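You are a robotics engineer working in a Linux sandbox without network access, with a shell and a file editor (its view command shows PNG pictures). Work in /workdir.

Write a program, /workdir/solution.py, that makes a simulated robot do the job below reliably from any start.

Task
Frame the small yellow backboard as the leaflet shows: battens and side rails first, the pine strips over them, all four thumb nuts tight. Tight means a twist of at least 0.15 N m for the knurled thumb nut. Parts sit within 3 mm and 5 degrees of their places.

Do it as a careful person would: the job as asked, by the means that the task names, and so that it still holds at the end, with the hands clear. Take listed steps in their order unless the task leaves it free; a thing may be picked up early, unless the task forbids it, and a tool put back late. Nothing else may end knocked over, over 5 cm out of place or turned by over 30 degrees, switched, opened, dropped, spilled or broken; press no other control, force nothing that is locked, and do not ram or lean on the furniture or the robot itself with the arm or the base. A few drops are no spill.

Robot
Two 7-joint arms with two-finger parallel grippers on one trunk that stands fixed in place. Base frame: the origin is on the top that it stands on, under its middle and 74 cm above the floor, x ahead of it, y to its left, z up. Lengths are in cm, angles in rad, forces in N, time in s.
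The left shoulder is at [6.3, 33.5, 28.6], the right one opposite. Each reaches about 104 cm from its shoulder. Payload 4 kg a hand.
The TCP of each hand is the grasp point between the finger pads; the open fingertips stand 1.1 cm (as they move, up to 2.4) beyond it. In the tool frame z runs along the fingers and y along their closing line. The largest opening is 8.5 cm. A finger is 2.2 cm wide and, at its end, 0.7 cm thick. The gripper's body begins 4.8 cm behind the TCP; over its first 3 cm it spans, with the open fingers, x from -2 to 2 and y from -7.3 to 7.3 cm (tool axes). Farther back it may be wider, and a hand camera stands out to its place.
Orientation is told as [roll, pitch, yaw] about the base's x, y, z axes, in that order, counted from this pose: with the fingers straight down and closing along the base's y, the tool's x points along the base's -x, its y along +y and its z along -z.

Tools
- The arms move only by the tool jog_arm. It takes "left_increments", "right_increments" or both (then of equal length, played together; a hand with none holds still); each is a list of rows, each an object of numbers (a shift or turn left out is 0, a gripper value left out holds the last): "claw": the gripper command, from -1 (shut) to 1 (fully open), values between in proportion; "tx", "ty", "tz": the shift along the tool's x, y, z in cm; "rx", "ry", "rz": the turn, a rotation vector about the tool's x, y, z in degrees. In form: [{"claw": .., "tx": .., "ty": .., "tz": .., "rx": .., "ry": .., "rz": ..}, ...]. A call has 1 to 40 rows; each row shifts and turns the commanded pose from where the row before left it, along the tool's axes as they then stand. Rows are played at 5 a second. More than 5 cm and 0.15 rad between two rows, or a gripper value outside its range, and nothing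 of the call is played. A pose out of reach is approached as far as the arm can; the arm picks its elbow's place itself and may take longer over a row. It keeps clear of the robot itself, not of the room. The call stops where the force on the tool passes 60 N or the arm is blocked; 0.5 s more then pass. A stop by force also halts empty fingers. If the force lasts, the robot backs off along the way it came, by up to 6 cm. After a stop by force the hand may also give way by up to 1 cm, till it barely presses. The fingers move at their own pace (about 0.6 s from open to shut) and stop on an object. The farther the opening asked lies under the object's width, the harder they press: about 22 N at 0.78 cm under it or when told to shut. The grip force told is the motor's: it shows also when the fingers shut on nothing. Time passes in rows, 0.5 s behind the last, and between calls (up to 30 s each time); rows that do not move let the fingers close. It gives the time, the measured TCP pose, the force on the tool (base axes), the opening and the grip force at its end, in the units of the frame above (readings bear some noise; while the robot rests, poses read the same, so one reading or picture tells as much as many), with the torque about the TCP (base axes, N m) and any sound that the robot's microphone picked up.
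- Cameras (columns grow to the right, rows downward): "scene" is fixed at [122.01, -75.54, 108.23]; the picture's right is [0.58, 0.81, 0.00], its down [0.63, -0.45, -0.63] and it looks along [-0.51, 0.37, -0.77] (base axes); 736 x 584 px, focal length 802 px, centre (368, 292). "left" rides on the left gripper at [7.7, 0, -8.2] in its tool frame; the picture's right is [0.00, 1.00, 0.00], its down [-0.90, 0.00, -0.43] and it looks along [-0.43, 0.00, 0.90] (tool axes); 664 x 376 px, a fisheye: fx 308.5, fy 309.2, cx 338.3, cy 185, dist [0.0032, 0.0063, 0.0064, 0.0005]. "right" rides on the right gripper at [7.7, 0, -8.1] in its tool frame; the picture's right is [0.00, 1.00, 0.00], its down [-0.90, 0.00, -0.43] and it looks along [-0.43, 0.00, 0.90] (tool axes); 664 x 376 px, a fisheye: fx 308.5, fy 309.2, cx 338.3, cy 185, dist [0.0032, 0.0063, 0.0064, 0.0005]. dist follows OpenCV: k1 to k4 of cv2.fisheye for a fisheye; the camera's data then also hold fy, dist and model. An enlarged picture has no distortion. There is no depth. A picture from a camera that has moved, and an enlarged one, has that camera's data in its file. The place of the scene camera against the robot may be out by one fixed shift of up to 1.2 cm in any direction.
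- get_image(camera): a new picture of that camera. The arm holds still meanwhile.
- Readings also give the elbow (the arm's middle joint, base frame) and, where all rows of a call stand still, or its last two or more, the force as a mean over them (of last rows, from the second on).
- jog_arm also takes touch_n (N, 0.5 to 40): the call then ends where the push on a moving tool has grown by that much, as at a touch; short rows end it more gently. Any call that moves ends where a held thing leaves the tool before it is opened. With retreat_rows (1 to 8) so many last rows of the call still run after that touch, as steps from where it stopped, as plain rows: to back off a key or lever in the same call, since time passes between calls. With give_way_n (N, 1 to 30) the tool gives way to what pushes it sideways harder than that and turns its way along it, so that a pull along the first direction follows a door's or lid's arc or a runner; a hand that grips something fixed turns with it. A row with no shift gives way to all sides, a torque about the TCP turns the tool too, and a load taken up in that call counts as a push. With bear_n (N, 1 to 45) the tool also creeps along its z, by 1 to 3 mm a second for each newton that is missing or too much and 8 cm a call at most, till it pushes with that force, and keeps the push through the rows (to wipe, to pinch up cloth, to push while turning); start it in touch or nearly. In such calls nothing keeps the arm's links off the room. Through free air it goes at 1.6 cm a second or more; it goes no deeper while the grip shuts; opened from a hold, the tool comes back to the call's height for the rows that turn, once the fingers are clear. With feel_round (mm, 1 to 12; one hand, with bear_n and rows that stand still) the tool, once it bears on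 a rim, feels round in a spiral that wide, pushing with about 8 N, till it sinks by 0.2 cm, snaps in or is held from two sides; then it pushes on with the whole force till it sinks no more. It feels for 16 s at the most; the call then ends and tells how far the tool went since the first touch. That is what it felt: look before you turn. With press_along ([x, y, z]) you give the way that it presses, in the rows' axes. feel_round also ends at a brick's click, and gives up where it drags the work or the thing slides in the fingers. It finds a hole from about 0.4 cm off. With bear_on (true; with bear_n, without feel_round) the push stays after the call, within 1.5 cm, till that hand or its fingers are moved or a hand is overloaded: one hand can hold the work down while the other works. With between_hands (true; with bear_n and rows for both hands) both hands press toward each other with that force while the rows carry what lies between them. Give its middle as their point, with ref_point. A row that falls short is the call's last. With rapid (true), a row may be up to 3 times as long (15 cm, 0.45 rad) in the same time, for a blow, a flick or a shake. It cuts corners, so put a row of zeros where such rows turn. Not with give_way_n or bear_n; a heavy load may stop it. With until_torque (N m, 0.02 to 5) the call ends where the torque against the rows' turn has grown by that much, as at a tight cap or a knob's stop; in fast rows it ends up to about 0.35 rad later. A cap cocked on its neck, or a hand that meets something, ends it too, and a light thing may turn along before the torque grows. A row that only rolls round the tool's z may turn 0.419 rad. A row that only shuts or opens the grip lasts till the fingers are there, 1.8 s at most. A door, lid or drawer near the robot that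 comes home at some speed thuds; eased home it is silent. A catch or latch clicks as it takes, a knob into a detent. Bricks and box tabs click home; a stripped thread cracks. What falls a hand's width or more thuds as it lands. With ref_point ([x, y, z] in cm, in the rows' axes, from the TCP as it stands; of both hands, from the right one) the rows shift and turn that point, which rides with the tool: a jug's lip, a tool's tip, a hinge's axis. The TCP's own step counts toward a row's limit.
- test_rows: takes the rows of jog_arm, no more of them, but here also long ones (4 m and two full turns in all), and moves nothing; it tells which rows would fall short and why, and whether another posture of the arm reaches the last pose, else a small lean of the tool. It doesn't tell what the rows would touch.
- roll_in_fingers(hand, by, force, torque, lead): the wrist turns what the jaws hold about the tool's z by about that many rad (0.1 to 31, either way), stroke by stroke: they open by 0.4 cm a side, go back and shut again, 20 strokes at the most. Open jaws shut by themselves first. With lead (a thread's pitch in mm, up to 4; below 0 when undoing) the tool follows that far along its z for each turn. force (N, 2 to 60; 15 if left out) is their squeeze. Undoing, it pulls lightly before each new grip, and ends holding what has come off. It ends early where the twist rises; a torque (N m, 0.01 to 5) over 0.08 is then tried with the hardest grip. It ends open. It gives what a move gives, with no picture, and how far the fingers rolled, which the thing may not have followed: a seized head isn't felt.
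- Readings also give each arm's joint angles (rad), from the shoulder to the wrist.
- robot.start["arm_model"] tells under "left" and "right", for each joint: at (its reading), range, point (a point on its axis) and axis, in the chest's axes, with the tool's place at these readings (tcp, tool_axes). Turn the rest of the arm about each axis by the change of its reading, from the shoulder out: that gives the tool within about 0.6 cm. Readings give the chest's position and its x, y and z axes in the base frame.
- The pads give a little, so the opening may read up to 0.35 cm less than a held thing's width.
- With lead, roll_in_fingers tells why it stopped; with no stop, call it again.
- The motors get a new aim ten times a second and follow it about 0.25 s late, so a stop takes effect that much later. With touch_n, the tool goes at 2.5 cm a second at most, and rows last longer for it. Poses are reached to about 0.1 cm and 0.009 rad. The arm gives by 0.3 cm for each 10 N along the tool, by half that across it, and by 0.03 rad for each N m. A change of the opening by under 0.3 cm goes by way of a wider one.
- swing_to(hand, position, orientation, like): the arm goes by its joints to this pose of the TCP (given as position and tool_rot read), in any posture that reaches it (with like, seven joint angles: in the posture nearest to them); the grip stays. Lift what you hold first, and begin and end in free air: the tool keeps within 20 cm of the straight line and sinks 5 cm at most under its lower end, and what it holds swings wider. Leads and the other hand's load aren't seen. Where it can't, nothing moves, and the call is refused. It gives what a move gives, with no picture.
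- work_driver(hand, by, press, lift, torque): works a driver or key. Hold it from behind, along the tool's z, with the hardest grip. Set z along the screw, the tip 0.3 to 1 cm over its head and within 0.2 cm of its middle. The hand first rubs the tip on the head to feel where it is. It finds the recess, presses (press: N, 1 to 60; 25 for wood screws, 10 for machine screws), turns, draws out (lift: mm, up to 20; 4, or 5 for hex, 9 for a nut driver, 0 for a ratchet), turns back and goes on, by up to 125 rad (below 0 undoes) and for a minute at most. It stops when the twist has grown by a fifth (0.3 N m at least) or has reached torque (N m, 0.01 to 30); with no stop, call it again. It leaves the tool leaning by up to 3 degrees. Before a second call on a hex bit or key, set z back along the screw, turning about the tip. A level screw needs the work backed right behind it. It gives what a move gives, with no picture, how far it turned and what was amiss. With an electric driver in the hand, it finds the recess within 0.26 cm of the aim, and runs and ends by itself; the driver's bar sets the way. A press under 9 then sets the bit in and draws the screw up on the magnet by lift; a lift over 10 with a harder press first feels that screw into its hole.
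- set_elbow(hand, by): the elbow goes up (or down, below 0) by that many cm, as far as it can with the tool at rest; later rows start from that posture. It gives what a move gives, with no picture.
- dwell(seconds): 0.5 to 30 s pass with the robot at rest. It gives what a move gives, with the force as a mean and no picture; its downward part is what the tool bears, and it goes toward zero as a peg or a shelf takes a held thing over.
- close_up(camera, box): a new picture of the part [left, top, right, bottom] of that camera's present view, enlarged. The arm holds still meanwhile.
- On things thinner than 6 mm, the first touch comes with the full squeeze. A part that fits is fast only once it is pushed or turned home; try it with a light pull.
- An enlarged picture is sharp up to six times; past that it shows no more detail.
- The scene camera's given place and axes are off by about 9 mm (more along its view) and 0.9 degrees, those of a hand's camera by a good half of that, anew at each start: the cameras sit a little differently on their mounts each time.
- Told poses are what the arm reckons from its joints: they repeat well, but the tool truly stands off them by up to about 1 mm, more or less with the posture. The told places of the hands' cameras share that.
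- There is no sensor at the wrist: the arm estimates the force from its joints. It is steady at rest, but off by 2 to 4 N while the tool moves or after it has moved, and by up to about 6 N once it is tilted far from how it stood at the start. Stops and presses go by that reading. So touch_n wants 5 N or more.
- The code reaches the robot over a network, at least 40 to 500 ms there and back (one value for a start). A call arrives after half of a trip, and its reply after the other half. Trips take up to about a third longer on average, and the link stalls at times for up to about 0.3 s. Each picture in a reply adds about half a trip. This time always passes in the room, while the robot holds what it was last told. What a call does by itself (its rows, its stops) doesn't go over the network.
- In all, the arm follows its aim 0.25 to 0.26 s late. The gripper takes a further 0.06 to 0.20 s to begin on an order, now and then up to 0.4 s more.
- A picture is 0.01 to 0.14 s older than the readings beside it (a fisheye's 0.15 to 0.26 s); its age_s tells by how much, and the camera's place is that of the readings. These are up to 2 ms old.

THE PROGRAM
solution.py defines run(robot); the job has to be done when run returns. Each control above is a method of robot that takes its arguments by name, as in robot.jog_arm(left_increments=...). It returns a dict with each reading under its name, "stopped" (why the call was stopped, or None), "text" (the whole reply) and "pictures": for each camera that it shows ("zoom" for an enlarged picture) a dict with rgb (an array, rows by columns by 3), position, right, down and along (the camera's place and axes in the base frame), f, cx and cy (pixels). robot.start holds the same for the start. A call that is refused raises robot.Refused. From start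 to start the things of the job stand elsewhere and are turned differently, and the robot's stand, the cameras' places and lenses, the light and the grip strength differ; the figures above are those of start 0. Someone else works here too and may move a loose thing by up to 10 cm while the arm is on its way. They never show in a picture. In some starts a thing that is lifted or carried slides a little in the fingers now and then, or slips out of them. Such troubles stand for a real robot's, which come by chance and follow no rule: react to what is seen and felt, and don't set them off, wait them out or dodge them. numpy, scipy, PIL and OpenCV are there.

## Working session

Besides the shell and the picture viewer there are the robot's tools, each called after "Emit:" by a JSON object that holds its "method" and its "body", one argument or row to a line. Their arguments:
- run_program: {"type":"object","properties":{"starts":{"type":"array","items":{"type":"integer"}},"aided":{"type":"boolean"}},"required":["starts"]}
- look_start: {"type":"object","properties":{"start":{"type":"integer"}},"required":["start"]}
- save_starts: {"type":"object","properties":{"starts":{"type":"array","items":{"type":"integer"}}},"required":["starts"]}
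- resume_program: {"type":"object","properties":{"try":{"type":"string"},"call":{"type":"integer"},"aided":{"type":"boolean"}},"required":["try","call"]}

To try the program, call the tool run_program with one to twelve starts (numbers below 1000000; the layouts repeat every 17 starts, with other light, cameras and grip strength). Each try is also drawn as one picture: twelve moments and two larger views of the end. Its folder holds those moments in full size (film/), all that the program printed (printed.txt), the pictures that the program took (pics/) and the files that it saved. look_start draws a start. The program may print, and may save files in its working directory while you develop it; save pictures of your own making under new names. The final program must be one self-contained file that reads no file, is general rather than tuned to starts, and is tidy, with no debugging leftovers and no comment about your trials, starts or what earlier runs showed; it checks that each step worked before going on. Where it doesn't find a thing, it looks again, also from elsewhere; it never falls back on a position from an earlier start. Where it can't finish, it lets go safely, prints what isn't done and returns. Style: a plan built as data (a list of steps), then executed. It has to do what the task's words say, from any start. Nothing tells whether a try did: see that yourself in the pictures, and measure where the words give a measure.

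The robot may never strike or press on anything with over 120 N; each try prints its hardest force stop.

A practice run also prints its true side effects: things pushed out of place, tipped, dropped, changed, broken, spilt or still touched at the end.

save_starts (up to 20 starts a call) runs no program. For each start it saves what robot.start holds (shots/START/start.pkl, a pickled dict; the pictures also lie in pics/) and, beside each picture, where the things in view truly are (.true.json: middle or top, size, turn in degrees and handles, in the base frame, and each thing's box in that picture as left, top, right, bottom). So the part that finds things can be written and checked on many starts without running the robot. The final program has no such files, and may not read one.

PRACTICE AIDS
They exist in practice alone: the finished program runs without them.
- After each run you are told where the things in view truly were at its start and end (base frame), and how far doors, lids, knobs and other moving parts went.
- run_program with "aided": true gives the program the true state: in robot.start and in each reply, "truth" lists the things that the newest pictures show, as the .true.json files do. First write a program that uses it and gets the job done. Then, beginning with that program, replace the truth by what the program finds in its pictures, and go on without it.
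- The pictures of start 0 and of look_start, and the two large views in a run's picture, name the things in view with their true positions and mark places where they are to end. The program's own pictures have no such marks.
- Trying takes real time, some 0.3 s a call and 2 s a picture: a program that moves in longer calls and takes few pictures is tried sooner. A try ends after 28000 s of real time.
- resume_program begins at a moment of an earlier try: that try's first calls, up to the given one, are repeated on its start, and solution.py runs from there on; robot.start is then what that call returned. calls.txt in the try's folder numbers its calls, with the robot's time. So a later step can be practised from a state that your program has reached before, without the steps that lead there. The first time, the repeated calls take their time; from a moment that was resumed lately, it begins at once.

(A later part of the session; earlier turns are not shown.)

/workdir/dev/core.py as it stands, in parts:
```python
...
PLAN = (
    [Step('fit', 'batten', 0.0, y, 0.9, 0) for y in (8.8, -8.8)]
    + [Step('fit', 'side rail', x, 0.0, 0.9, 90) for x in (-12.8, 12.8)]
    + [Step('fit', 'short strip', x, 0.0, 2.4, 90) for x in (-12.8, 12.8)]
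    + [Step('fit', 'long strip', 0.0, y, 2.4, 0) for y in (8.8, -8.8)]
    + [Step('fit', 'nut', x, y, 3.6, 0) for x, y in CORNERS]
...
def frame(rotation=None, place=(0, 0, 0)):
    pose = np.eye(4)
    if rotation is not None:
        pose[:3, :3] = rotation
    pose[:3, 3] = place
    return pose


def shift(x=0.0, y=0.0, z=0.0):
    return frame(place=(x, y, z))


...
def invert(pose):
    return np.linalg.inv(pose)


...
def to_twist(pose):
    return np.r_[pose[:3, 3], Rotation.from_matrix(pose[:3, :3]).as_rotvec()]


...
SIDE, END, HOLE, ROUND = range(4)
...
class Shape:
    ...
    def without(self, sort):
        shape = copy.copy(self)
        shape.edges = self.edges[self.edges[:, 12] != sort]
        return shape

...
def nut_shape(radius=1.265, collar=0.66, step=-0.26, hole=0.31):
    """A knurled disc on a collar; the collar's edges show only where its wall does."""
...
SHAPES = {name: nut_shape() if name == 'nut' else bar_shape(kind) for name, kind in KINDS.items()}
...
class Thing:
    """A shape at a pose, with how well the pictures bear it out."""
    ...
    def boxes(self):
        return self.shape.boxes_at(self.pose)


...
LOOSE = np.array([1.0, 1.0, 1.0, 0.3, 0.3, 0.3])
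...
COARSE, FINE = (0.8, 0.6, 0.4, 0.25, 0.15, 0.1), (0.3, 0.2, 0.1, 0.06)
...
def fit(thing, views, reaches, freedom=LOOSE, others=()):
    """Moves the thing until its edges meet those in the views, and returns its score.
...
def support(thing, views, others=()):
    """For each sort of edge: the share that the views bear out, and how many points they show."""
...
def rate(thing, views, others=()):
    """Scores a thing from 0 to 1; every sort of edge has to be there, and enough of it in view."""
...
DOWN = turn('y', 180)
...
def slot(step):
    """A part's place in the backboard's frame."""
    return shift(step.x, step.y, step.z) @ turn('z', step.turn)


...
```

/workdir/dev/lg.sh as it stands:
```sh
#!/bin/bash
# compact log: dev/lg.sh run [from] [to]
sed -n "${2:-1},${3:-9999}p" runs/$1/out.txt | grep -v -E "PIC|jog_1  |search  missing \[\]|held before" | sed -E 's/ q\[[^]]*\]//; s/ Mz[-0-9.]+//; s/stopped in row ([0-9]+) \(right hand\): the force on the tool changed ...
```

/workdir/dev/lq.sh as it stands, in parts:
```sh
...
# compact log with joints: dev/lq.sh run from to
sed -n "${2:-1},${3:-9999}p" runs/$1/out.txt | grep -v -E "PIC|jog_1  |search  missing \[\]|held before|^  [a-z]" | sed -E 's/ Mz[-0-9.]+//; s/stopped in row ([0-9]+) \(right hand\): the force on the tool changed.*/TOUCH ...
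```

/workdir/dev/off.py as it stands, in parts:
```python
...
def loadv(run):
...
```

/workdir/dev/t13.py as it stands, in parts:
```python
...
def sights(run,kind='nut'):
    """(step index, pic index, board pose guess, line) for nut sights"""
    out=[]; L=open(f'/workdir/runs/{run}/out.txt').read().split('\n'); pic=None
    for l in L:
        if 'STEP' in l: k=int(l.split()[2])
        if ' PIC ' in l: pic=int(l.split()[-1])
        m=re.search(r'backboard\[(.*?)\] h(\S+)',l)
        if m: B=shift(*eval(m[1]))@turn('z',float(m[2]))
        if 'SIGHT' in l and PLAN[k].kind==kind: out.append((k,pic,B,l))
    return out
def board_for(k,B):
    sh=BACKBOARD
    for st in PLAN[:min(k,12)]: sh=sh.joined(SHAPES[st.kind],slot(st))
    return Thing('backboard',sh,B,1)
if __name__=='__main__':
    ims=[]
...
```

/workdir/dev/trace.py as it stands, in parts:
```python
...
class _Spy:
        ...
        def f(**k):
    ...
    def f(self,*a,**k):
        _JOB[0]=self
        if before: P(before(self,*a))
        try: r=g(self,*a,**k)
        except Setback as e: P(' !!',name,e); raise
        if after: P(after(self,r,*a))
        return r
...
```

View /workdir/runs/tmp/v.png

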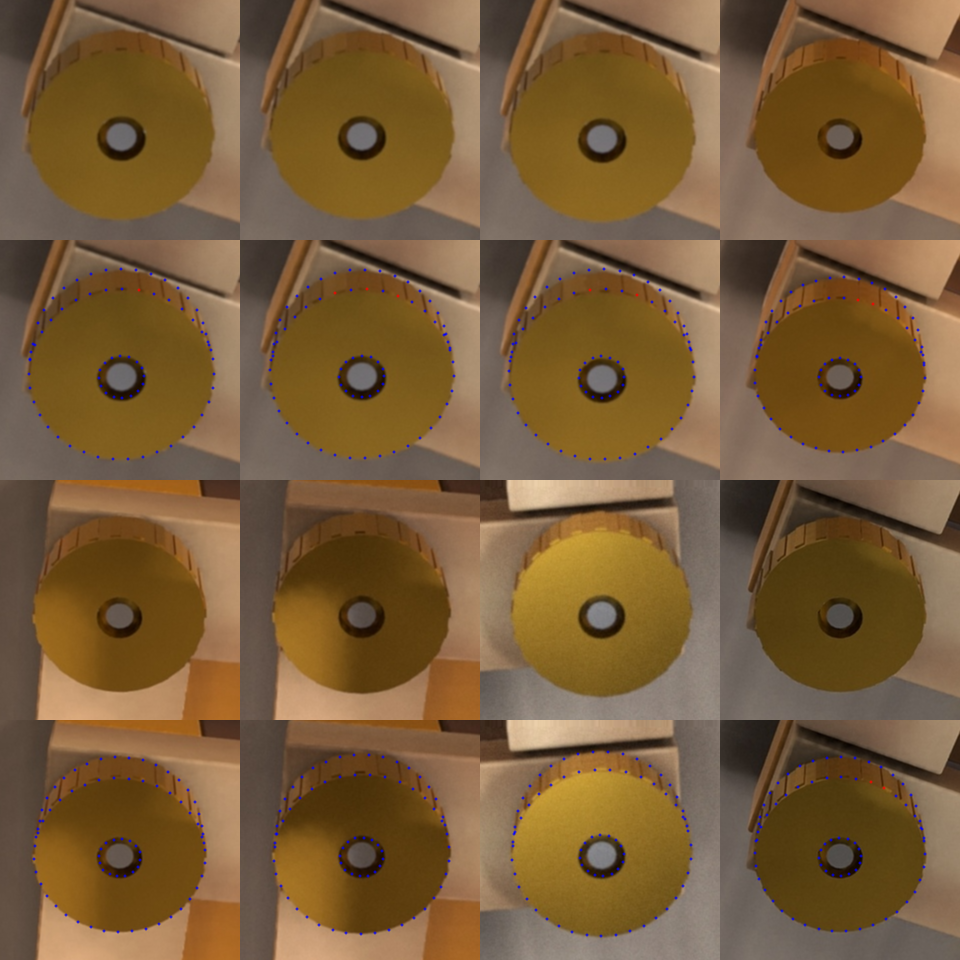

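```bash
cd /workdir/dev; cat > t14.py <<'E'
from t13 import *
import glob
SEAT={r:nut_shape(hole=r) for r in (0.2,0.22)}
res={}
for grp in ('020','019'):
  for d in sorted(glob.glob(f'/workdir/runs/{grp}_*')):
    run=d.split('/')[-1]; V=loadv(run); seen=set(); R_=[]
    for k,pic,B,l in sights(run):
        if grp=='019' and 'none' in l: continue
        if run=='020_start271' and pic in (): continue
        v=V[pic]; b=board_for(k,B); pl=B@slot(PLAN[k]); row=[]
        for shp,z in ((SEAT[0.2],0),(SEAT[0.22],0),(SHAPES['nut'],0.6),(SHAPES['nut'].without(HOLE),0.3)):
            p=Thing('nut',shp,pl@shift(z=z)); fit(p,[v],COARSE[1:],LOOSE*(1,1,1,.03,.03,.3),b.boxes()); e=to_twist(invert(pl)@p.pose); sh,n=support(p,[v],b.boxes())
            row+=[p.score,e[2],sh[HOLE] if n[HOLE] else sh[ROUND]]
        R_.append(row)
    R_=np.array(R_); f=lambda c:'%.2f..%.2f'%(R_[:,c].min(),R_[:,c].max())
    print(run,len(R_),' | '.join(f's{f(c)} z{f(c+1)} h{f(c+2)}' for c in (0,3,6,9)))
E
python3 t14.py
```

```text
020_start258 12 s0.47..0.92 z-0.07..0.12 h0.83..0.99 | s0.47..0.91 z-0.07..0.11 h0.83..0.95 | s0.66..0.84 z-0.04..0.17 h0.50..0.88 | s0.42..0.48 z-0.05..0.18 h0.73..0.85
020_start262 24 s0.45..0.93 z-0.07..0.26 h0.78..0.99 | s0.46..0.90 z-0.09..0.27 h0.80..0.93 | s0.43..0.82 z-0.05..0.38 h0.38..0.86 | s0.34..0.49 z-0.06..0.72 h0.59..0.86
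020_start264 12 s0.48..0.93 z-0.08..0.11 h0.84..0.99 | s0.48..0.91 z-0.09..0.09 h0.84..0.95 | s0.67..0.84 z-0.03..0.18 h0.48..0.84 | s0.43..0.51 z-0.07..0.24 h0.75..0.90
020_start266 14 s0.51..0.94 z-0.08..0.12 h0.89..0.97 | s0.51..0.94 z-0.08..0.11 h0.89..0.99 | s0.51..0.91 z-0.08..0.15 h0.51..0.91 | s0.43..0.50 z-0.07..0.17 h0.75..0.89
020_start267 12 s0.47..0.92 z-0.08..0.08 h0.83..0.99 | s0.47..0.91 z-0.10..0.06 h0.83..0.96 | s0.47..0.82 z-0.08..0.12 h0.53..0.84 | s0.42..0.49 z-0.10..0.12 h0.74..0.85
020_start268 17 s0.79..0.89 z0.04..0.29 h0.89..0.97 | s0.73..0.90 z0.03..0.31 h0.79..0.98 | s0.59..0.79 z0.07..0.50 h0.56..0.73 | s0.33..0.45 z0.05..0.63 h0.57..0.80
020_start269 29 s0.48..0.93 z-0.07..0.18 h0.84..0.98 | s0.48..0.93 z-0.08..0.16 h0.84..0.97 | s0.64..0.89 z-0.06..0.35 h0.47..0.85 | s0.35..0.49 z-0.08..0.39 h0.61..0.86
020_start271 47 s0.21..0.92 z-0.26..0.28 h0.02..0.99 | s0.16..0.91 z-0.17..0.31 h0.02..0.97 | s0.22..0.81 z-0.04..1.77 h0.15..0.78 | s0.11..0.48 z-0.08..0.59 h0.18..0.85
019_start238 4 s0.22..0.42 z0.41..0.64 h0.04..0.17 | s0.25..0.40 z0.40..0.69 h0.05..0.16 | s0.83..0.87 z0.42..0.59 h0.79..0.85 | s0.46..0.52 z0.39..0.58 h0.81..0.91
019_start239 4 s0.28..0.45 z0.50..0.76 h0.08..0.36 | s0.27..0.42 z0.50..0.80 h0.06..0.25 | s0.78..0.88 z0.52..0.64 h0.65..0.89 | s0.47..0.51 z0.50..0.60 h0.82..0.89
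019_start240 4 s0.21..0.51 z0.48..0.85 h0.03..0.47 | s0.24..0.52 z0.47..0.87 h0.04..0.48 | s0.84..0.87 z0.51..0.62 h0.79..0.83 | s0.35..0.50 z0.48..0.83 h0.61..0.88
019_start241 3 s0.31..0.47 z0.43..0.90 h0.09..0.46 | s0.27..0.50 z0.43..0.92 h0.06..0.48 | s0.87..0.90 z0.46..0.56 h0.83..0.86 | s0.36..0.51 z0.43..0.75 h0.63..0.89
019_start242 4 s0.37..0.46 z0.50..0.58 h0.14..0.22 | s0.32..0.38 z0.49..0.56 h0.10..0.14 | s0.84..0.90 z0.51..0.54 h0.79..0.88 | s0.47..0.50 z0.49..0.53 h0.83..0.89
019_start243 4 s0.26..0.48 z0.41..0.78 h0.06..0.44 | s0.27..0.53 z0.42..0.88 h0.06..0.47 | s0.85..0.89 z0.45..0.56 h0.79..0.89 | s0.36..0.51 z0.44..0.82 h0.63..0.90
019_start244 4 s0.27..0.47 z0.42..0.86 h0.07..0.46 | s0.27..0.48 z0.43..0.93 h0.06..0.45 | s0.84..0.87 z0.47..0.59 h0.81..0.88 | s0.46..0.50 z0.46..0.58 h0.81..0.88
019_start245 4 s0.19..0.53 z0.39..0.77 h0.02..0.51 | s0.24..0.55 z0.40..0.82 h0.05..0.51 | s0.82..0.88 z0.45..0.53 h0.82..0.87 | s0.35..0.49 z0.43..0.76 h0.60..0.86
019_start246 4 s0.21..0.52 z0.50..0.90 h0.03..0.54 | s0.24..0.51 z0.49..0.91 h0.05..0.49 | s0.86..0.88 z0.50..0.59 h0.83..0.90 | s0.45..0.49 z0.48..0.60 h0.80..0.87
019_start248 4 s0.33..0.45 z0.52..0.92 h0.13..0.39 | s0.28..0.43 z0.53..1.00 h0.08..0.39 | s0.82..0.88 z0.55..0.68 h0.79..0.86 | s0.27..0.51 z0.52..1.05 h0.47..0.91
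019_start251 4 s0.20..0.52 z0.40..0.91 h0.02..0.50 | s0.26..0.50 z0.41..0.88 h0.05..0.45 | s0.87..0.89 z0.45..0.55 h0.85..0.89 | s0.34..0.49 z0.42..0.75 h0.59..0.87
019_start253 4 s0.20..0.54 z0.44..0.79 h0.03..0.57 | s0.24..0.49 z0.44..0.75 h0.05..0.41 | s0.82..0.89 z0.46..0.59 h0.73..0.87 | s0.48..0.51 z0.43..0.57 h0.85..0.89
```

```bash
cd /workdir; f=runs/020_start271/out.txt; a=$(grep -n "STEP 8 fit nut attempt 1" $f | cut -d: -f1); b=$(grep -n "STEP 8 fit nut attempt 4" $f | cut -d: -f1); W=150 dev/lg.sh 020_start271 $a $b | grep -v "o8.5[0-9]* t\|swin\|set_ " | cut -c1-150 | head -90
```

```text
=== STEP 8 fit nut attempt 1 after call 555
 overlook backboard[51.84,-12.64,1.79] h-2.2 T0 s0.78
 SIGHT none
 search nut[38.02,-35.78,0.53] h-2.2 T0 s0.90; nut[57.43,-34.37,0.58] h2.2 T0 s0.89; nut[71.27,-35.64,0.57] h2.5 T0 s0.91; nut[39.77,-3.39,5.32] h-87.
SURVEY mount[0.246,-0.341,-0.575,0.002,-0.003,0.] backboard[51.81,-12.64,1.74] h-2.2 T0 s0.78 work board[52.03,-16.98,0.77] h-0.0 T0 s0.70
  nut[38.02,-35.78,0.53] h-2.2 T0 s0.90
  nut[57.43,-34.37,0.58] h2.2 T0 s0.89
  nut[71.27,-35.64,0.57] h2.5 T0 s0.91
  nut[39.77,-3.39,5.32] h-87.9 T46 s0.53
 MISSED nut[39.3,-3.4,5.4] yaw-176.0 T0
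 GHOST nut[39.77,-3.39,5.32] h-87.9 T46 s0.53
 grasp nut[38.02,-35.78,0.53] h-2.2 T0 s0.90 -> c0.0 [38.02,-35.78,2.58] yaw105.0 l0.0 r-0.0 d33 o4.3 skew0 x-0.0
 recheck nut[38.09,-35.8,0.6] h-2.3 T0 s0.97
 grasp nut[38.09,-35.8,0.6] h-2.3 T0 s0.97 -> c0.0 [38.09,-35.8,2.65] yaw105.0 l-0.0 r0.0 d33 o4.3 skew0 x0.0
#592 jog_4  [38.07,-35.85,5.61] yaw104.8 l-0.1 r0.0 d33 F[1.,1.,-1.] o4.35 t1350 
#593 jog_7 {'touch_n': 9.0} [38.08,-35.81,2.58] yaw105.3 l-0.1 r-0.0 d33 F[0.,2.,0.] o4.35 t1353 
#594 jog_2  [38.1,-35.81,2.59] yaw105.3 l-0.0 r0.0 d33 F[0.,2.,0.] o2.48 t1354 
#595 jog_8  [38.05,-35.8,4.1] yaw105.3 l-0.0 r-0.1 d33 F[0.,0.,-2.] o2.48 t1357 
 held [0.01,-0.04,2.07] rot[-0.3,0.,-72.4] s0.90 handy=True
#598 jog_35  [37.79,-3.96,9.72] yaw200.2 l-0.4 r0.0 d45 F[1.,1.,-2.] o2.48 t1367 
 held [0.01,-0.04,2.08] rot[-0.4,0.6,-72.4] s0.93 handy=True
 line_up [39.44,-3.33,7.47] yaw200.3 l-0.9 r-0.1 d46 vs board [39.39,-3.4,7.47] s0.43
#601 jog_5  [39.49,-3.36,8.97] yaw200.2 l-0.7 r-0.4 d46 F[3.,1.,0.] o2.48 t1371 
#602 jog_2  [39.43,-3.34,9.07] yaw200.5 l-1.3 r0.0 d47 F[1.,2.,-1.] o2.48 t1372 
#603 jog_6 {'bear_n': 5.0} [39.46,-3.29,8.59] yaw200.5 l-1.2 r0.0 d47 F[-2.,0.,5.] o2.48 t1374 
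#604 jog_5 {'bear_n': 8.0, 'feel_round': 3.0} [39.45,-3.29,8.28] yaw199.3 l-1.1 r0.1 d47 F[0.,-2.,8.] o2.48 t1392 the right tool went since the first 
#605 roll {'by': 31, 'force': 15, 'torque': 0.28, 'lead': 1.0} [39.29,-3.26,8.52] yaw10.5 l1.2 r-0.1 d47 F[0.,2.,-1.] o3.71 t1454 fingers rolled: 15.8
#606 jog_8  [39.33,-3.29,8.49] yaw152.2 l-0.6 r0.7 d46 F[1.,2.,-2.] o3.71 t1457 
#608 jog_2  [39.24,-3.31,7.68] yaw151.9 l-0.2 r0.2 d46 F[0.,0.,-1.] o3.71 t1461 
#609 roll {'by': 31, 'force': 15, 'torque': 0.28, 'lead': 1.0} [39.19,-3.24,7.69] yaw146.2 l-0.1 r-0.1 d46 F[2.,1.,0.] o3.68 t1477 fingers rolled: 0.9
#610 jog_3  [39.19,-3.28,7.73] yaw190.8 l-0.2 r-0.1 d46 F[1.,2.,-1.] o3.68 t1478 
#611 jog_2  [39.17,-3.28,7.7] yaw190.7 l-0.3 r-0.2 d46 F[2.,3.,-1.] o3.87 t1480 
#612 jog_4  [39.15,-3.26,11.72] yaw190.7 l-0.3 r-0.2 d47 F[1.,1.,-1.] o3.87 t1482 
 overlook backboard[51.78,-12.59,1.72] h-2.3 T0 s0.79
 SIGHT none
 !! carry_out the nut does not sit in its place
=== STEP 8 fit nut attempt 2 after call 618
 overlook backboard[51.8,-12.62,1.78] h-2.2 T0 s0.78
 SIGHT none
 search nut[57.46,-34.35,0.56] h-1.6 T0 s0.85; nut[71.27,-35.61,0.6] h0.5 T0 s0.91; nut[42.11,-19.61,3.68] h177.7 T86 s0.60; nut[39.12,-3.16,6.47] h-0
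SURVEY mount[0.246,-0.341,-0.575,0.002,-0.003,0.] backboard[51.77,-12.6,1.71] h-2.3 T0 s0.76 work board[52.,-16.97,0.77] h-0.0 T0 s0.71
  nut[57.46,-34.35,0.56] h-1.6 T0 s0.85
  nut[71.27,-35.61,0.6] h0.5 T0 s0.91
  nut[42.11,-19.61,3.68] h177.7 T86 s0.60
  nut[39.12,-3.16,6.47] h-0.0 T3 s0.87
 MISSED nut[39.3,-3.4,5.4] yaw-177.0 T0
 GHOST nut[42.11,-19.61,3.68] h177.7 T86 s0.60
 grasp nut[39.12,-3.16,6.47] h-0.0 T3 s0.87 -> c0.0 [39.04,-3.19,8.52] yaw169.6 l2.3 r-1.3 d45 o4.3 skew0 x0.0
 recheck nut[39.09,-3.16,6.33] h-0.1 T2 s0.91
 grasp nut[39.09,-3.16,6.33] h-0.1 T2 s0.91 -> c0.0 [39.03,-3.14,8.38] yaw164.2 l1.6 r0.0 d45 o4.3 skew0 x0.0
#656 jog_20  [39.02,-3.1,11.41] yaw164.1 l1.7 r0.2 d46 F[0.,-1.,-1.] o4.32 t1578 
#657 jog_8 {'touch_n': 9.0} [39.05,-3.18,8.39] yaw164.1 l1.2 r0.0 d45 F[0.,1.,1.] o4.32 t1581 
#658 jog_2  [39.06,-3.16,8.42] yaw164.1 l1.2 r0.0 d45 F[0.,1.,1.] o2.48 t1582 
#659 jog_8  [39.06,-3.18,9.89] yaw164.1 l1.2 r-0.1 d46 F[0.,2.,-3.] o2.48 t1585 
 held [0.07,-0.07,1.87] rot[0.3,-0.2,-15.8] s0.90 handy=True
#662 jog_13  [37.68,-4.08,9.35] yaw201.7 l0.3 r0.1 d44 F[0.,2.,-1.] o2.48 t1590 
 held [0.06,-0.06,1.88] rot[0.2,-0.1,-15.8] s0.93 handy=True
 line_up [39.33,-3.32,7.24] yaw201.9 l-0.0 r0.1 d46 vs board [39.28,-3.35,7.24] s0.43
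#665 jog_5  [39.29,-3.33,8.78] yaw202.3 l-0.4 r-0.0 d46 F[0.,1.,-1.] o2.48 t1594 
#666 jog_2  [39.27,-3.32,8.8] yaw201.8 l-0.0 r0.4 d46 F[1.,1.,0.] o2.48 t1596 
#667 jog_2  [39.36,-3.36,8.86] yaw201.9 l-0.0 r0.0 d46 F[1.,0.,0.] o2.48 t1597 
#668 jog_2  [39.38,-3.35,8.74] yaw201.8 l-0.0 r0.0 d46 F[0.,0.,0.] o2.48 t1598 
#669 jog_2  [39.29,-3.3,8.82] yaw201.8 l-0.0 r0.0 d46 F[0.,0.,-1.] o2.48 t1600 
#670 jog_2  [39.3,-3.3,8.8] yaw201.8 l-0.0 r0.0 d46 F[1.,0.,0.] o2.48 t1601 
#671 jog_6 {'bear_n': 5.0} [39.33,-3.25,8.4] yaw202.2 l-0.0 r0.1 d46 F[0.,-1.,4.] o2.48 t1603 
#672 jog_5 {'bear_n': 8.0, 'feel_round': 3.0} [40.26,-3.23,8.25] yaw201.9 l0.4 r0.0 d46 F[3.,6.,7.] o2.43 t1620 the right tool went since the first to
#673 jog_4  [39.96,-3.44,9.04] yaw201.9 l-0.0 r0.3 d47 F[-1.,0.,-2.] o2.43 t1622 
#674 jog_7  [37.57,-4.07,9.34] yaw201.9 l-0.3 r-0.2 d45 F[2.,1.,-2.] o2.43 t1624 
 held [0.03,-0.12,1.72] rot[-0.1,0.3,-15.8] s0.89 handy=False
 !! line_up the nut has shifted in the fingers
 !! carry_out the nut has shifted in the fingers
=== STEP 8 fit nut attempt 3 after call 676
#678 jog_12  [31.54,-3.6,4.48] yaw210.0 l-0.1 r-0.1 d40 F[0.,2.,-1.] o2.43 t1630 
#679 jog_4 {'touch_n': 6.0} [31.57,-3.53,3.35] yaw210.0 l-0.6 r0.1 d40 F[1.,1.,1.] o2.43 t1632 
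#680 jog_2  [31.57,-3.53,3.24] yaw210.0 l-0.5 r0.0 d40 F[-1.,1.,0.] o3.81 t1634 
#681 jog_7  [31.55,-3.57,8.26] yaw210.0 l-0.4 r0.0 d41 F[-1.,2.,-2.] o3.81 t1636 
 set down nut[31.52,-3.42,1.5] h45.8 T0 s0.91
 overlook backboard[51.85,-12.81,1.77] h-1.6 T0 s0.81
 SIGHT none
 search nut[57.45,-34.37,0.58] h3.2 T0 s0.89; nut[31.54,-3.51,1.38] h-83.7 T0 s0.94; nut[71.28,-35.62,0.59] h0.0 T0 s0.93; nut[39.76,-3.75,5.48] h-95.
SURVEY mount[0.246,-0.341,-0.575,0.002,-0.003,0.] backboard[51.8,-12.81,1.75] h-1.7 T0 s0.79 work board[52.02,-16.97,0.77] h-0.0 T0 s0.69
  nut[57.45,-34.37,0.58] h3.2 T0 s0.89
  nut[31.54,-3.51,1.38] h-83.7 T0 s0.94
  nut[71.28,-35.62,0.59] h0.0 T0 s0.93
  nut[39.76,-3.75,5.48] h-95.8 T40 s0.62
 MISSED nut[39.2,-3.7,5.4] yaw-176.0 T0
 GHOST nut[39.76,-3.75,5.48] h-95.8 T40 s0.62
 grasp nut[31.54,-3.51,1.38] h-83.7 T0 s0.94 -> c0.0 [31.54,-3.51,3.43] yaw150.0 l-0.0 r-0.0 d39 o4.3 skew0 x-0.0
 recheck nut[31.57,-3.49,1.37] h-84.0 T0 s0.94
 grasp nut[31.57,-3.49,1.37] h-84.0 T0 s0.94 -> c0.0 [31.57,-3.49,3.42] yaw150.0 l0.0 r-0.0 d39 o4.3 skew0 x-0.0
```

```bash
cd /workdir; f=runs/020_start271/out.txt; b=$(grep -n "STEP 2 " $f | head -1| cut -d: -f1); head -$b $f | grep -E "STEP|held|PIC|!! (line|pick)|SIGHT|line_up" | grep -B1 -v PIC | grep -v "^--" | cut -c1-120 | head -70; grep -h "SIGHT" runs/02[0]_*/out.txt runs/019_*/out.txt | grep -v "nut\|none" | sed -E 's/.* s([0-9.]+) gap(\S+).*/\1 \2/' | sort -n | awk 'NR<8{printf "%s; ",$0} {if($2>0.4) g=g" "$2} END{print NR, g}'
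```

```text
=== STEP 0 fit batten attempt 0 after call 3
   #36 PIC 8
 held before [-0.01,0.04,1.72] rot[-0.1,0.2,0.3]
 held [-0.01,-0.01,1.77] rot[-0.2,0.3,0.3] s0.97 handy=True
   #39 PIC 9
 held before [-0.01,-0.01,1.77] rot[-0.2,0.3,0.3]
 held [-0.01,-0.18,1.79] rot[9.8,0.3,0.3] s0.82 handy=False
 !! line_up the batten has shifted in the fingers
=== STEP 0 fit batten attempt 1 after call 39
   #49 PIC 10
 SIGHT none
   #82 PIC 19
 held before [0.06,-0.02,1.7] rot[0.,0.2,0.2]
 held [0.11,-0.04,1.74] rot[0.,0.1,0.2] s0.90 handy=True
   #85 PIC 20
 held before [0.11,-0.04,1.74] rot[0.,0.1,0.2]
 held [0.1,-0.18,1.74] rot[9.9,0.1,0.2] s0.81 handy=False
 !! line_up the batten has shifted in the fingers
=== STEP 0 fit batten attempt 2 after call 85
   #95 PIC 21
 SIGHT none
   #129 PIC 30
 held before [0.04,-0.14,1.74] rot[0.,0.,0.]
 held [0.06,-0.01,1.89] rot[0.1,0.9,0.] s0.83 handy=True
   #132 PIC 31
 held before [0.06,-0.01,1.89] rot[0.1,0.9,0.]
 held [0.07,-0.19,1.8] rot[10.4,0.4,0.] s0.78 handy=False
 !! line_up the batten has shifted in the fingers
=== STEP 0 fit batten attempt 3 after call 132
   #142 PIC 32
 SIGHT none
   #167 PIC 40
 !! pick the fingers met something on the way to the batten
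=== STEP 0 fit batten attempt 4 after call 170
   #177 PIC 41
 SIGHT none
   #211 PIC 50
 held before [-0.04,-0.12,1.74] rot[-0.2,-0.4,-0.1]
 held [-0.02,-0.01,1.86] rot[-0.1,0.3,0.2] s0.87 handy=True
   #214 PIC 51
 held before [-0.02,-0.01,1.86] rot[-0.1,0.3,0.2]
 held [-0.08,0.,1.53] rot[0.1,-4.7,-0.8] s0.76 handy=False
 !! line_up the batten has shifted in the fingers
=== STEP 0 fit batten attempt 5 after call 214
   #224 PIC 52
 SIGHT none
   #257 PIC 61
 held before [-0.02,-0.01,1.79] rot[0.1,0.3,0.]
 held [-0.01,-0.04,1.81] rot[0.,0.4,0.1] s0.96 handy=True
   #260 PIC 62
 held before [-0.01,-0.04,1.81] rot[0.,0.4,0.1]
 held [0.,-0.2,1.79] rot[10.1,0.3,0.1] s0.82 handy=False
 !! line_up the batten has shifted in the fingers
=== STEP 0 fit batten attempt 6 after call 260
   #270 PIC 63
 SIGHT none
   #304 PIC 72
 held before [0.,0.01,1.77] rot[0.2,0.,0.1]
 held [-0.03,-0.06,1.83] rot[0.1,0.1,0.] s0.94 handy=True
   #307 PIC 73
 held before [-0.03,-0.06,1.83] rot[0.1,0.1,0.]
 held [-0.01,-0.08,1.86] rot[0.1,0.5,0.1] s0.79 handy=True
 line_up [52.1,-3.71,4.51] yaw180.1 l-0.4 r0.1 d55 vs board [52.06,-3.73,4.5] s0.82
   #319 PIC 74
 SIGHT batten[52.01,-3.65,2.66] h0.1 T2 s0.92 gap0.01 err[-0.02,-0.01,0.01,0.04,0.,0.]
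=== STEP 1 fit batten attempt 0 after call 319
   #331 PIC 76
 held before [2.01,-0.05,1.76] rot[0.1,-0.1,-0.1]
 held [2.02,-0.04,1.74] rot[-0.1,0.,-0.1] s0.93 handy=True
   #334 PIC 77
0.74 0.20; 0.80 0.37; 0.81 0.15; 0.82 -0.06; 0.83 0.19; 0.84 0.11; 0.84 0.17; 162  0.46 0.55 0.68 0.63 0.55 0.75 0.63 0.57 0.60 0.57
```

```bash
cd /workdir; grep "SIGHT" runs/020_*/out.txt runs/019_*/out.txt | grep -v "nut\|none" | awk -F'gap' '{split($2,a," "); if(a[1]>0.45) print}' | cut -c10-150; grep -A14 "PRESS AGAIN" runs/0[12][09]_*/out.txt | grep -v "jog_1 \|PIC" | sed -E 's/ q\[[^]]*\]//; s/ Mz[-0-9.]+//; s/runs.0.._start//; s/.out.txt-//' | cut -c1-140 | head -30
```

```text
start264/out.txt: SIGHT long strip[51.74,-21.01,4.53] h-1.1 T1 s0.92 gap0.55 err[0.06,0.06,0.29,0.01,-0.02,0.01]
start266/out.txt: SIGHT long strip[52.25,-23.89,4.61] h0.3 T2 s0.92 gap0.75 err[0.04,0.12,0.35,0.01,-0.03,0.01]
start266/out.txt: SIGHT long strip[52.01,-22.99,4.49] h-0.3 T2 s0.95 gap0.57 err[0.03,0.2,0.26,0.01,-0.03,0.01]
start269/out.txt: SIGHT long strip[53.67,-21.96,4.55] h0.2 T1 s0.95 gap0.60 err[0.03,0.17,0.29,0.,-0.03,0.01]
start271/out.txt: SIGHT long strip[52.11,-3.85,4.67] h-0.3 T1 s0.88 gap0.68 err[0.05,-0.15,0.45,-0.02,-0.02,0.]
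start238/out.txt: SIGHT long strip[53.34,-21.55,4.48] h176.8 T1 s0.88 gap0.46 err[-0.02,-0.05,0.22,-0.02,0.02,0.]
start245/out.txt: SIGHT side rail[39.3,-12.67,3.03] h90.3 T2 s0.88 gap0.55 err[-0.06,-0.15,0.36,0.02,0.02,0.]
start246/out.txt: SIGHT long strip[52.,-3.89,4.43] h-0.5 T2 s0.97 gap0.57 err[0.06,-0.04,0.24,-0.02,-0.03,-0.01]
start251/out.txt: SIGHT long strip[52.06,-21.26,4.56] h0.3 T2 s0.93 gap0.63 err[0.04,0.06,0.3,0.01,-0.03,0.]
start253/out.txt: SIGHT long strip[52.92,-3.91,4.57] h1.0 T2 s0.90 gap0.63 err[0.05,-0.06,0.37,-0.02,-0.02,-0.01]
266/out.txt: PRESS AGAIN
266   #263 jog_6  [52.2,-23.96,10.88] yaw180.3 l-0.2 r0.3 d49 F[1.,0.,0.] o4.40 t475/759 
266   #264 jog_9 {'touch_n': 9.0} [52.26,-23.87,6.84] yaw180.3 l0.1 r-0.1 d48 F[1.,-1.,-1.] o4.40 t478/761 
266   #265 jog_2  [52.26,-23.87,6.86] yaw180.3 l0.1 r-0.1 d48 F[1.,-1.,-1.] o2.40 t480/765 
266   #266 jog_2 {'touch_n': 15.0} [52.28,-23.85,6.85] yaw180.3 l0.2 r0.1 d48 F[-3.,-2.,13.] o2.40 t481/770 
266   #267 jog_8 {'bear_n': 18.0, 'feel_round': 3.0} [52.05,-22.94,6.74] yaw180.2 l-0.0 r0.2 d48 F[-4.,-4.,9.] o2.40 t491/832 the right tool
266   #268 jog_2  [52.06,-22.94,6.74] yaw180.2 l-0.0 r0.2 d48 F[0.,-1.,0.] o3.88 t492/840 
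266   #269 jog_4  [52.21,-22.74,10.47] yaw180.2 l0.4 r-0.2 d49 F[1.,-1.,-2.] o3.88 t494/842 
266   #270 jog_6  [53.53,-15.25,26.52] yaw180.1 l-0.2 r0.1 d58 F[2.,-1.,0.] o8.52 t496/844 
266 overlook backboard[52.08,-14.4,1.8] h-0.7 T0 s0.73
266 SIGHT long strip[52.01,-22.99,4.49] h-0.3 T2 s0.95 gap0.57 err[0.03,0.2,0.26,0.01,-0.03,0.01]
266=== STEP 8 fit nut attempt 0 after call 272
266 grasp nut[46.77,-35.91,0.64] h10.1 T0 s0.77 -> c0.1 [46.77,-35.91,2.69] yaw120.0 l0.0 r0.0 d41 o4.3 skew0 x0.0
--
271/out.txt: PRESS AGAIN
271   #460 jog_6  [52.12,-3.74,10.85] yaw179.7 l-0.2 r-0.1 d56 F[1.,1.,0.] o4.40 t899/1359 
271   #461 jog_9 {'touch_n': 9.0} [52.13,-3.92,6.9] yaw179.6 l0.3 r0.1 d55 F[0.,2.,-1.] o4.40 t902/1362 
271   #462 jog_2  [52.14,-3.86,6.99] yaw179.7 l0.3 r0.0 d55 F[0.,3.,0.] o2.40 t904/1367 
271   #463 jog_3 {'touch_n': 15.0} [52.14,-3.87,6.96] yaw179.8 l0.4 r-0.1 d55 F[-1.,1.,1.] o2.40 t905/1377 stopped in row 3 (right hand): th
271   #464 jog_8 {'bear_n': 18.0, 'feel_round': 3.0} [52.27,-3.87,6.64] yaw177.0 l-0.1 r0.0 d55 F[-2.,2.,6.] o2.40 t923/1452 the right tool 
271   #465 jog_2  [52.28,-3.87,6.64] yaw177.0 l-0.1 r0.0 d55 F[0.,1.,-1.] o3.92 t925/1462 
271   #466 jog_4  [52.23,-4.07,10.34] yaw177.5 l-0.1 r-0.0 d56 F[-1.,1.,-1.] o3.92 t927/1463 
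271   #467 jog_7  [53.3,-12.56,26.54] yaw177.6 l0.4 r-0.1 d59 F[0.,1.,-2.] o8.51 t929/1466 
271 overlook backboard[51.8,-12.66,1.76] h-1.9 T0 s0.77
271 SIGHT long strip[52.09,-3.87,4.16] h-2.2 T1 s0.89 gap0.07 err[-0.01,0.01,-0.05,-0.02,0.01,-0.01]
271=== STEP 7 fit long strip attempt 0 after call 469
271 grasp long strip[94.04,-23.79,1.24] h109.6 T7 s0.83 -> c8.4 [93.89,-23.6,2.6] yaw155.0 l53.4 r6.2 d71 o6.8 skew40 x-1.0
```

```bash
cd /workdir/dev; cat > t15.py <<'E'
from t13 import *
import glob
def helds(run):
    L=open(f'/workdir/runs/{run}/out.txt').read().split('\n'); out=[]
    for i,l in enumerate(L):
        if 'STEP' in l: k=int(l.split()[2])
        if ' PIC ' in l: pic=int(l.split()[-1])
        if l.startswith(' held before') and PLAN[k].kind!='nut':
            a,b=re.findall(r'\[(.*?)\]',l); H=frame(Rotation.from_rotvec(np.radians(eval(b))).as_matrix(),eval(a))@DOWN
            out.append((k,pic,H,L[i+1]))
    return out
if __name__=='__main__':
  n=0
  for d in sorted(glob.glob('/workdir/runs/020_*')+glob.glob('/workdir/runs/019_*')):
    run=d.split('/')[-1]; V=loadv(run)
    for k,pic,H,l in helds(run):
        v=V[pic]; kind=PLAN[k].kind; n+=1
        p=Thing(kind,SHAPES[kind].without(END),v.tool@H); s=fit(p,[v],COARSE[1:]+FINE[-1:],np.array([0.6, 0.15, 0.4, 0.02, 0.08, 0.03]))
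        if s<=0.8:
            e=to_twist(invert(v.tool@H)@p.pose); full=rate(Thing(kind,SHAPES[kind],p.pose),[v])
            print(run[-3:],kind[:5],pic,'o%.2f'%v.opening,'first s%.2f/%.2f'%(s,full),e[:3].round(2),np.degrees(e[3:]).round(1),'|',l[6:].replace('handy=','')[:56])
  print(n)
E
python3 t15.py
```

```text
240 batte 9 o2.41 first s0.79/0.79 [-0.07  0.   -0.03] [0.  0.2 0. ] | [0.06,-0.04,1.78] rot[-0.1,0.,0.] s0.78 True
240 long  34 o1.19 first s0.46/0.46 [ 0.   -0.11 -0.02] [-0.   0.3  0. ] | [0.05,0.02,2.63] rot[-89.6,7.9,7.7] UNSEEN False
241 short 28 o2.45 first s0.79/0.65 [ 0.03 -0.03 -0.14] [ 1.2 -0.1  1.3] | [0.23,0.01,2.54] rot[-1.5,20.2,-1.2] s0.81 False
243 long  34 o2.57 first s0.53/0.53 [-0.16  0.03  0.07] [-0.   1.   2.1] | [0.,0.04,2.2] rot[-0.3,9.9,0.2] UNSEEN True
243 long  44 o2.57 first s0.51/0.51 [-0.23  0.15  0.06] [-0.1  1.1  1.7] | [0.01,-0.06,2.22] rot[0.,10.1,-0.3] UNSEEN True
245 batte 9 o2.40 first s0.75/0.75 [ 0.04 -0.02 -0.11] [-0.  -0.7 -0.1] | [0.02,0.03,1.82] rot[0.1,0.6,-0.2] s0.76 True
245 batte 13 o2.40 first s0.77/0.77 [-0.06  0.03 -0.02] [-0.1  0.  -0.1] | [-0.01,-0.01,1.69] rot[0.2,-0.9,0.4] s0.78 True
245 long  54 o2.44 first s0.69/0.39 [-0.15  0.14  0.04] [-0.3  0.1  0.5] | [-0.07,-0.01,3.8] rot[0.5,-58.6,-0.8] s0.73 False
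246 long  38 o2.52 first s0.17/0.14 [-0.17 -0.02  0.05] [ 0.  -1.7  0.9] | [-0.89,0.08,2.2] rot[-2.6,-51.4,6.] s0.73 False
248 batte 9 o2.40 first s0.79/0.79 [ 0.   -0.02  0.05] [ 0.  -0.5 -0. ] | [0.02,0.03,1.74] rot[0.3,1.1,0.2] s0.82 True
248 batte 13 o2.40 first s0.76/0.76 [ 0.05 -0.02  0.07] [ 0.  -1.2 -0.1] | [0.01,0.04,1.85] rot[0.3,0.4,-0.1] s0.77 True
253 batte 13 o2.42 first s0.74/0.74 [-0.03 -0.05  0.01] [-0.1  0.  -0.2] | [0.06,0.01,1.73] rot[0.2,-0.1,0.] s0.75 True
253 short 29 o2.48 first s0.25/0.19 [ 0.02  0.19 -0.05] [-0.1  1.8 -0. ] | [-1.21,0.02,2.31] rot[-3.3,-49.7,5.4] s0.91 False
262 batte 8 o2.39 first s0.37/0.37 [ 0.    0.04 -0.1 ] [-0.   0.3 -0.1] | [-3.72,0.,1.85] rot[0.,0.,-0.3] s0.95 False
262 batte 14 o2.39 first s0.79/0.79 [-0.03 -0.05 -0.17] [ 0.   1.5 -0.1] | [-0.01,-0.02,1.83] rot[-0.1,0.6,-0.1] s0.84 True
262 long  38 o2.39 first s0.40/0.18 [ 0.45 -0.03  0.19] [ 0.   3.3 -0.1] | [0.44,0.03,3.85] rot[-0.2,-58.5,-0.1] s0.67 False
264 long  41 o2.39 first s0.45/0.45 [ 0.22 -0.12  0.16] [ 0.2  0.9 -1.1] | [-1.35,0.01,3.63] rot[-0.3,29.8,0.] s0.86 False
264 long  51 o2.39 first s0.31/0.24 [-0.61  0.08  0.18] [ 0.   2.4 -0.7] | [-1.57,-0.02,3.26] rot[0.3,28.3,0.4] s0.73 False
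264 long  61 o2.39 first s0.53/0.37 [-0.04 -0.02  0.01] [ 0.1  4.9 -0.4] | [-1.51,-0.04,3.55] rot[0.3,30.,0.3] s0.92 False
264 long  71 o2.39 first s0.53/0.36 [ 0.03 -0.06  0.08] [ 0.1  3.2 -0.8] | [-1.38,0.02,3.57] rot[0.,29.9,0.1] s0.91 False
264 long  81 o2.39 first s0.47/0.38 [0.04 0.06 0.06] [-0.   2.3 -0.3] | [-1.51,0.01,3.47] rot[0.,28.,0.6] s0.92 False
264 long  91 o2.39 first s0.76/0.77 [ 0.02  0.03 -0.17] [ 0.   4.7 -0.4] | [-1.64,0.01,3.21] rot[0.1,25.5,0.3] s0.96 False
264 long  97 o2.43 first s0.76/0.66 [ 0.03  0.03 -0.18] [-0.1  0.2  2.9] | [-1.1,0.06,2.16] rot[1.6,-49.9,-2.9] s0.80 False
266 short 28 o2.48 first s0.42/0.29 [-0.11 -0.03 -0.09] [-0.   1.6 -0.8] | [-3.52,0.15,-0.91] rot[2.,-51.7,-3.8] s0.60 False
266 long  38 o2.40 first s0.79/0.75 [-0.03 -0.01 -0.26] [ 0.  -1.  -0.6] | [-0.69,0.05,2.51] rot[-0.5,-41.,0.5] s0.79 False
267 batte 13 o2.41 first s0.75/0.75 [-0.04  0.05 -0.05] [-0.1  0.3  0.1] | [0.02,0.02,1.72] rot[0.2,-0.8,-0.2] s0.83 True
267 long  38 o2.48 first s0.26/0.20 [-0.15 -0.04  0.14] [ 0.  -0.4 -0.1] | [-0.84,-0.02,2.56] rot[1.9,-39.2,-4.7] s0.79 False
268 batte 19 o2.39 first s0.77/0.77 [ 0.05  0.02 -0.13] [-0.1 -0.7  0. ] | [0.03,-0.01,1.86] rot[0.2,1.6,0.] s0.83 True
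268 short 38 o2.44 first s0.78/0.60 [-0.06 -0.05 -0.18] [-0.  -0.3  1.6] | [0.27,-0.02,2.55] rot[-0.4,19.7,-1.5] s0.83 False
268 long  44 o2.39 first s0.72/0.37 [ 0.02  0.03 -0.09] [-0.  -0.4 -0.2] | [-0.88,0.08,2.08] rot[-9.2,-50.7,-4.3] s0.69 False
268 long  50 o2.39 first s0.70/0.52 [-0.08 -0.07  0.02] [ 0.1 -0.7  0.2] | [-0.96,0.01,2.19] rot[0.2,-50.6,-0.3] s0.71 False
271 batte 9 o2.40 first s0.73/0.73 [-0.02 -0.05 -0.09] [ 0.1  0.6 -0.1] | [-0.01,-0.18,1.79] rot[9.8,0.3,0.3] s0.82 False
271 batte 31 o2.40 first s0.74/0.74 [-0.02 -0.05  0.01] [ 0.1 -0.3 -0. ] | [0.07,-0.19,1.8] rot[10.4,0.4,0.] s0.78 False
271 batte 51 o2.40 first s0.77/0.77 [-0.03 -0.05  0.02] [0.  0.  0.1] | [-0.08,0.,1.53] rot[0.1,-4.7,-0.8] s0.76 False
271 batte 62 o2.40 first s0.74/0.74 [-0.03 -0.03 -0.06] [ 0.   0.6 -0. ] | [0.,-0.2,1.79] rot[10.1,0.3,0.1] s0.82 False
271 batte 73 o2.40 first s0.76/0.76 [-0.04 -0.02 -0.06] [-0.   0.9 -0.1] | [-0.01,-0.08,1.86] rot[0.1,0.5,0.1] s0.79 True
271 long  103 o2.40 first s0.79/0.65 [-0.02 -0.09 -0.1 ] [0.  0.2 0.2] | [-0.73,-0.05,2.38] rot[0.,-39.9,-0.1] s0.79 False
382
```

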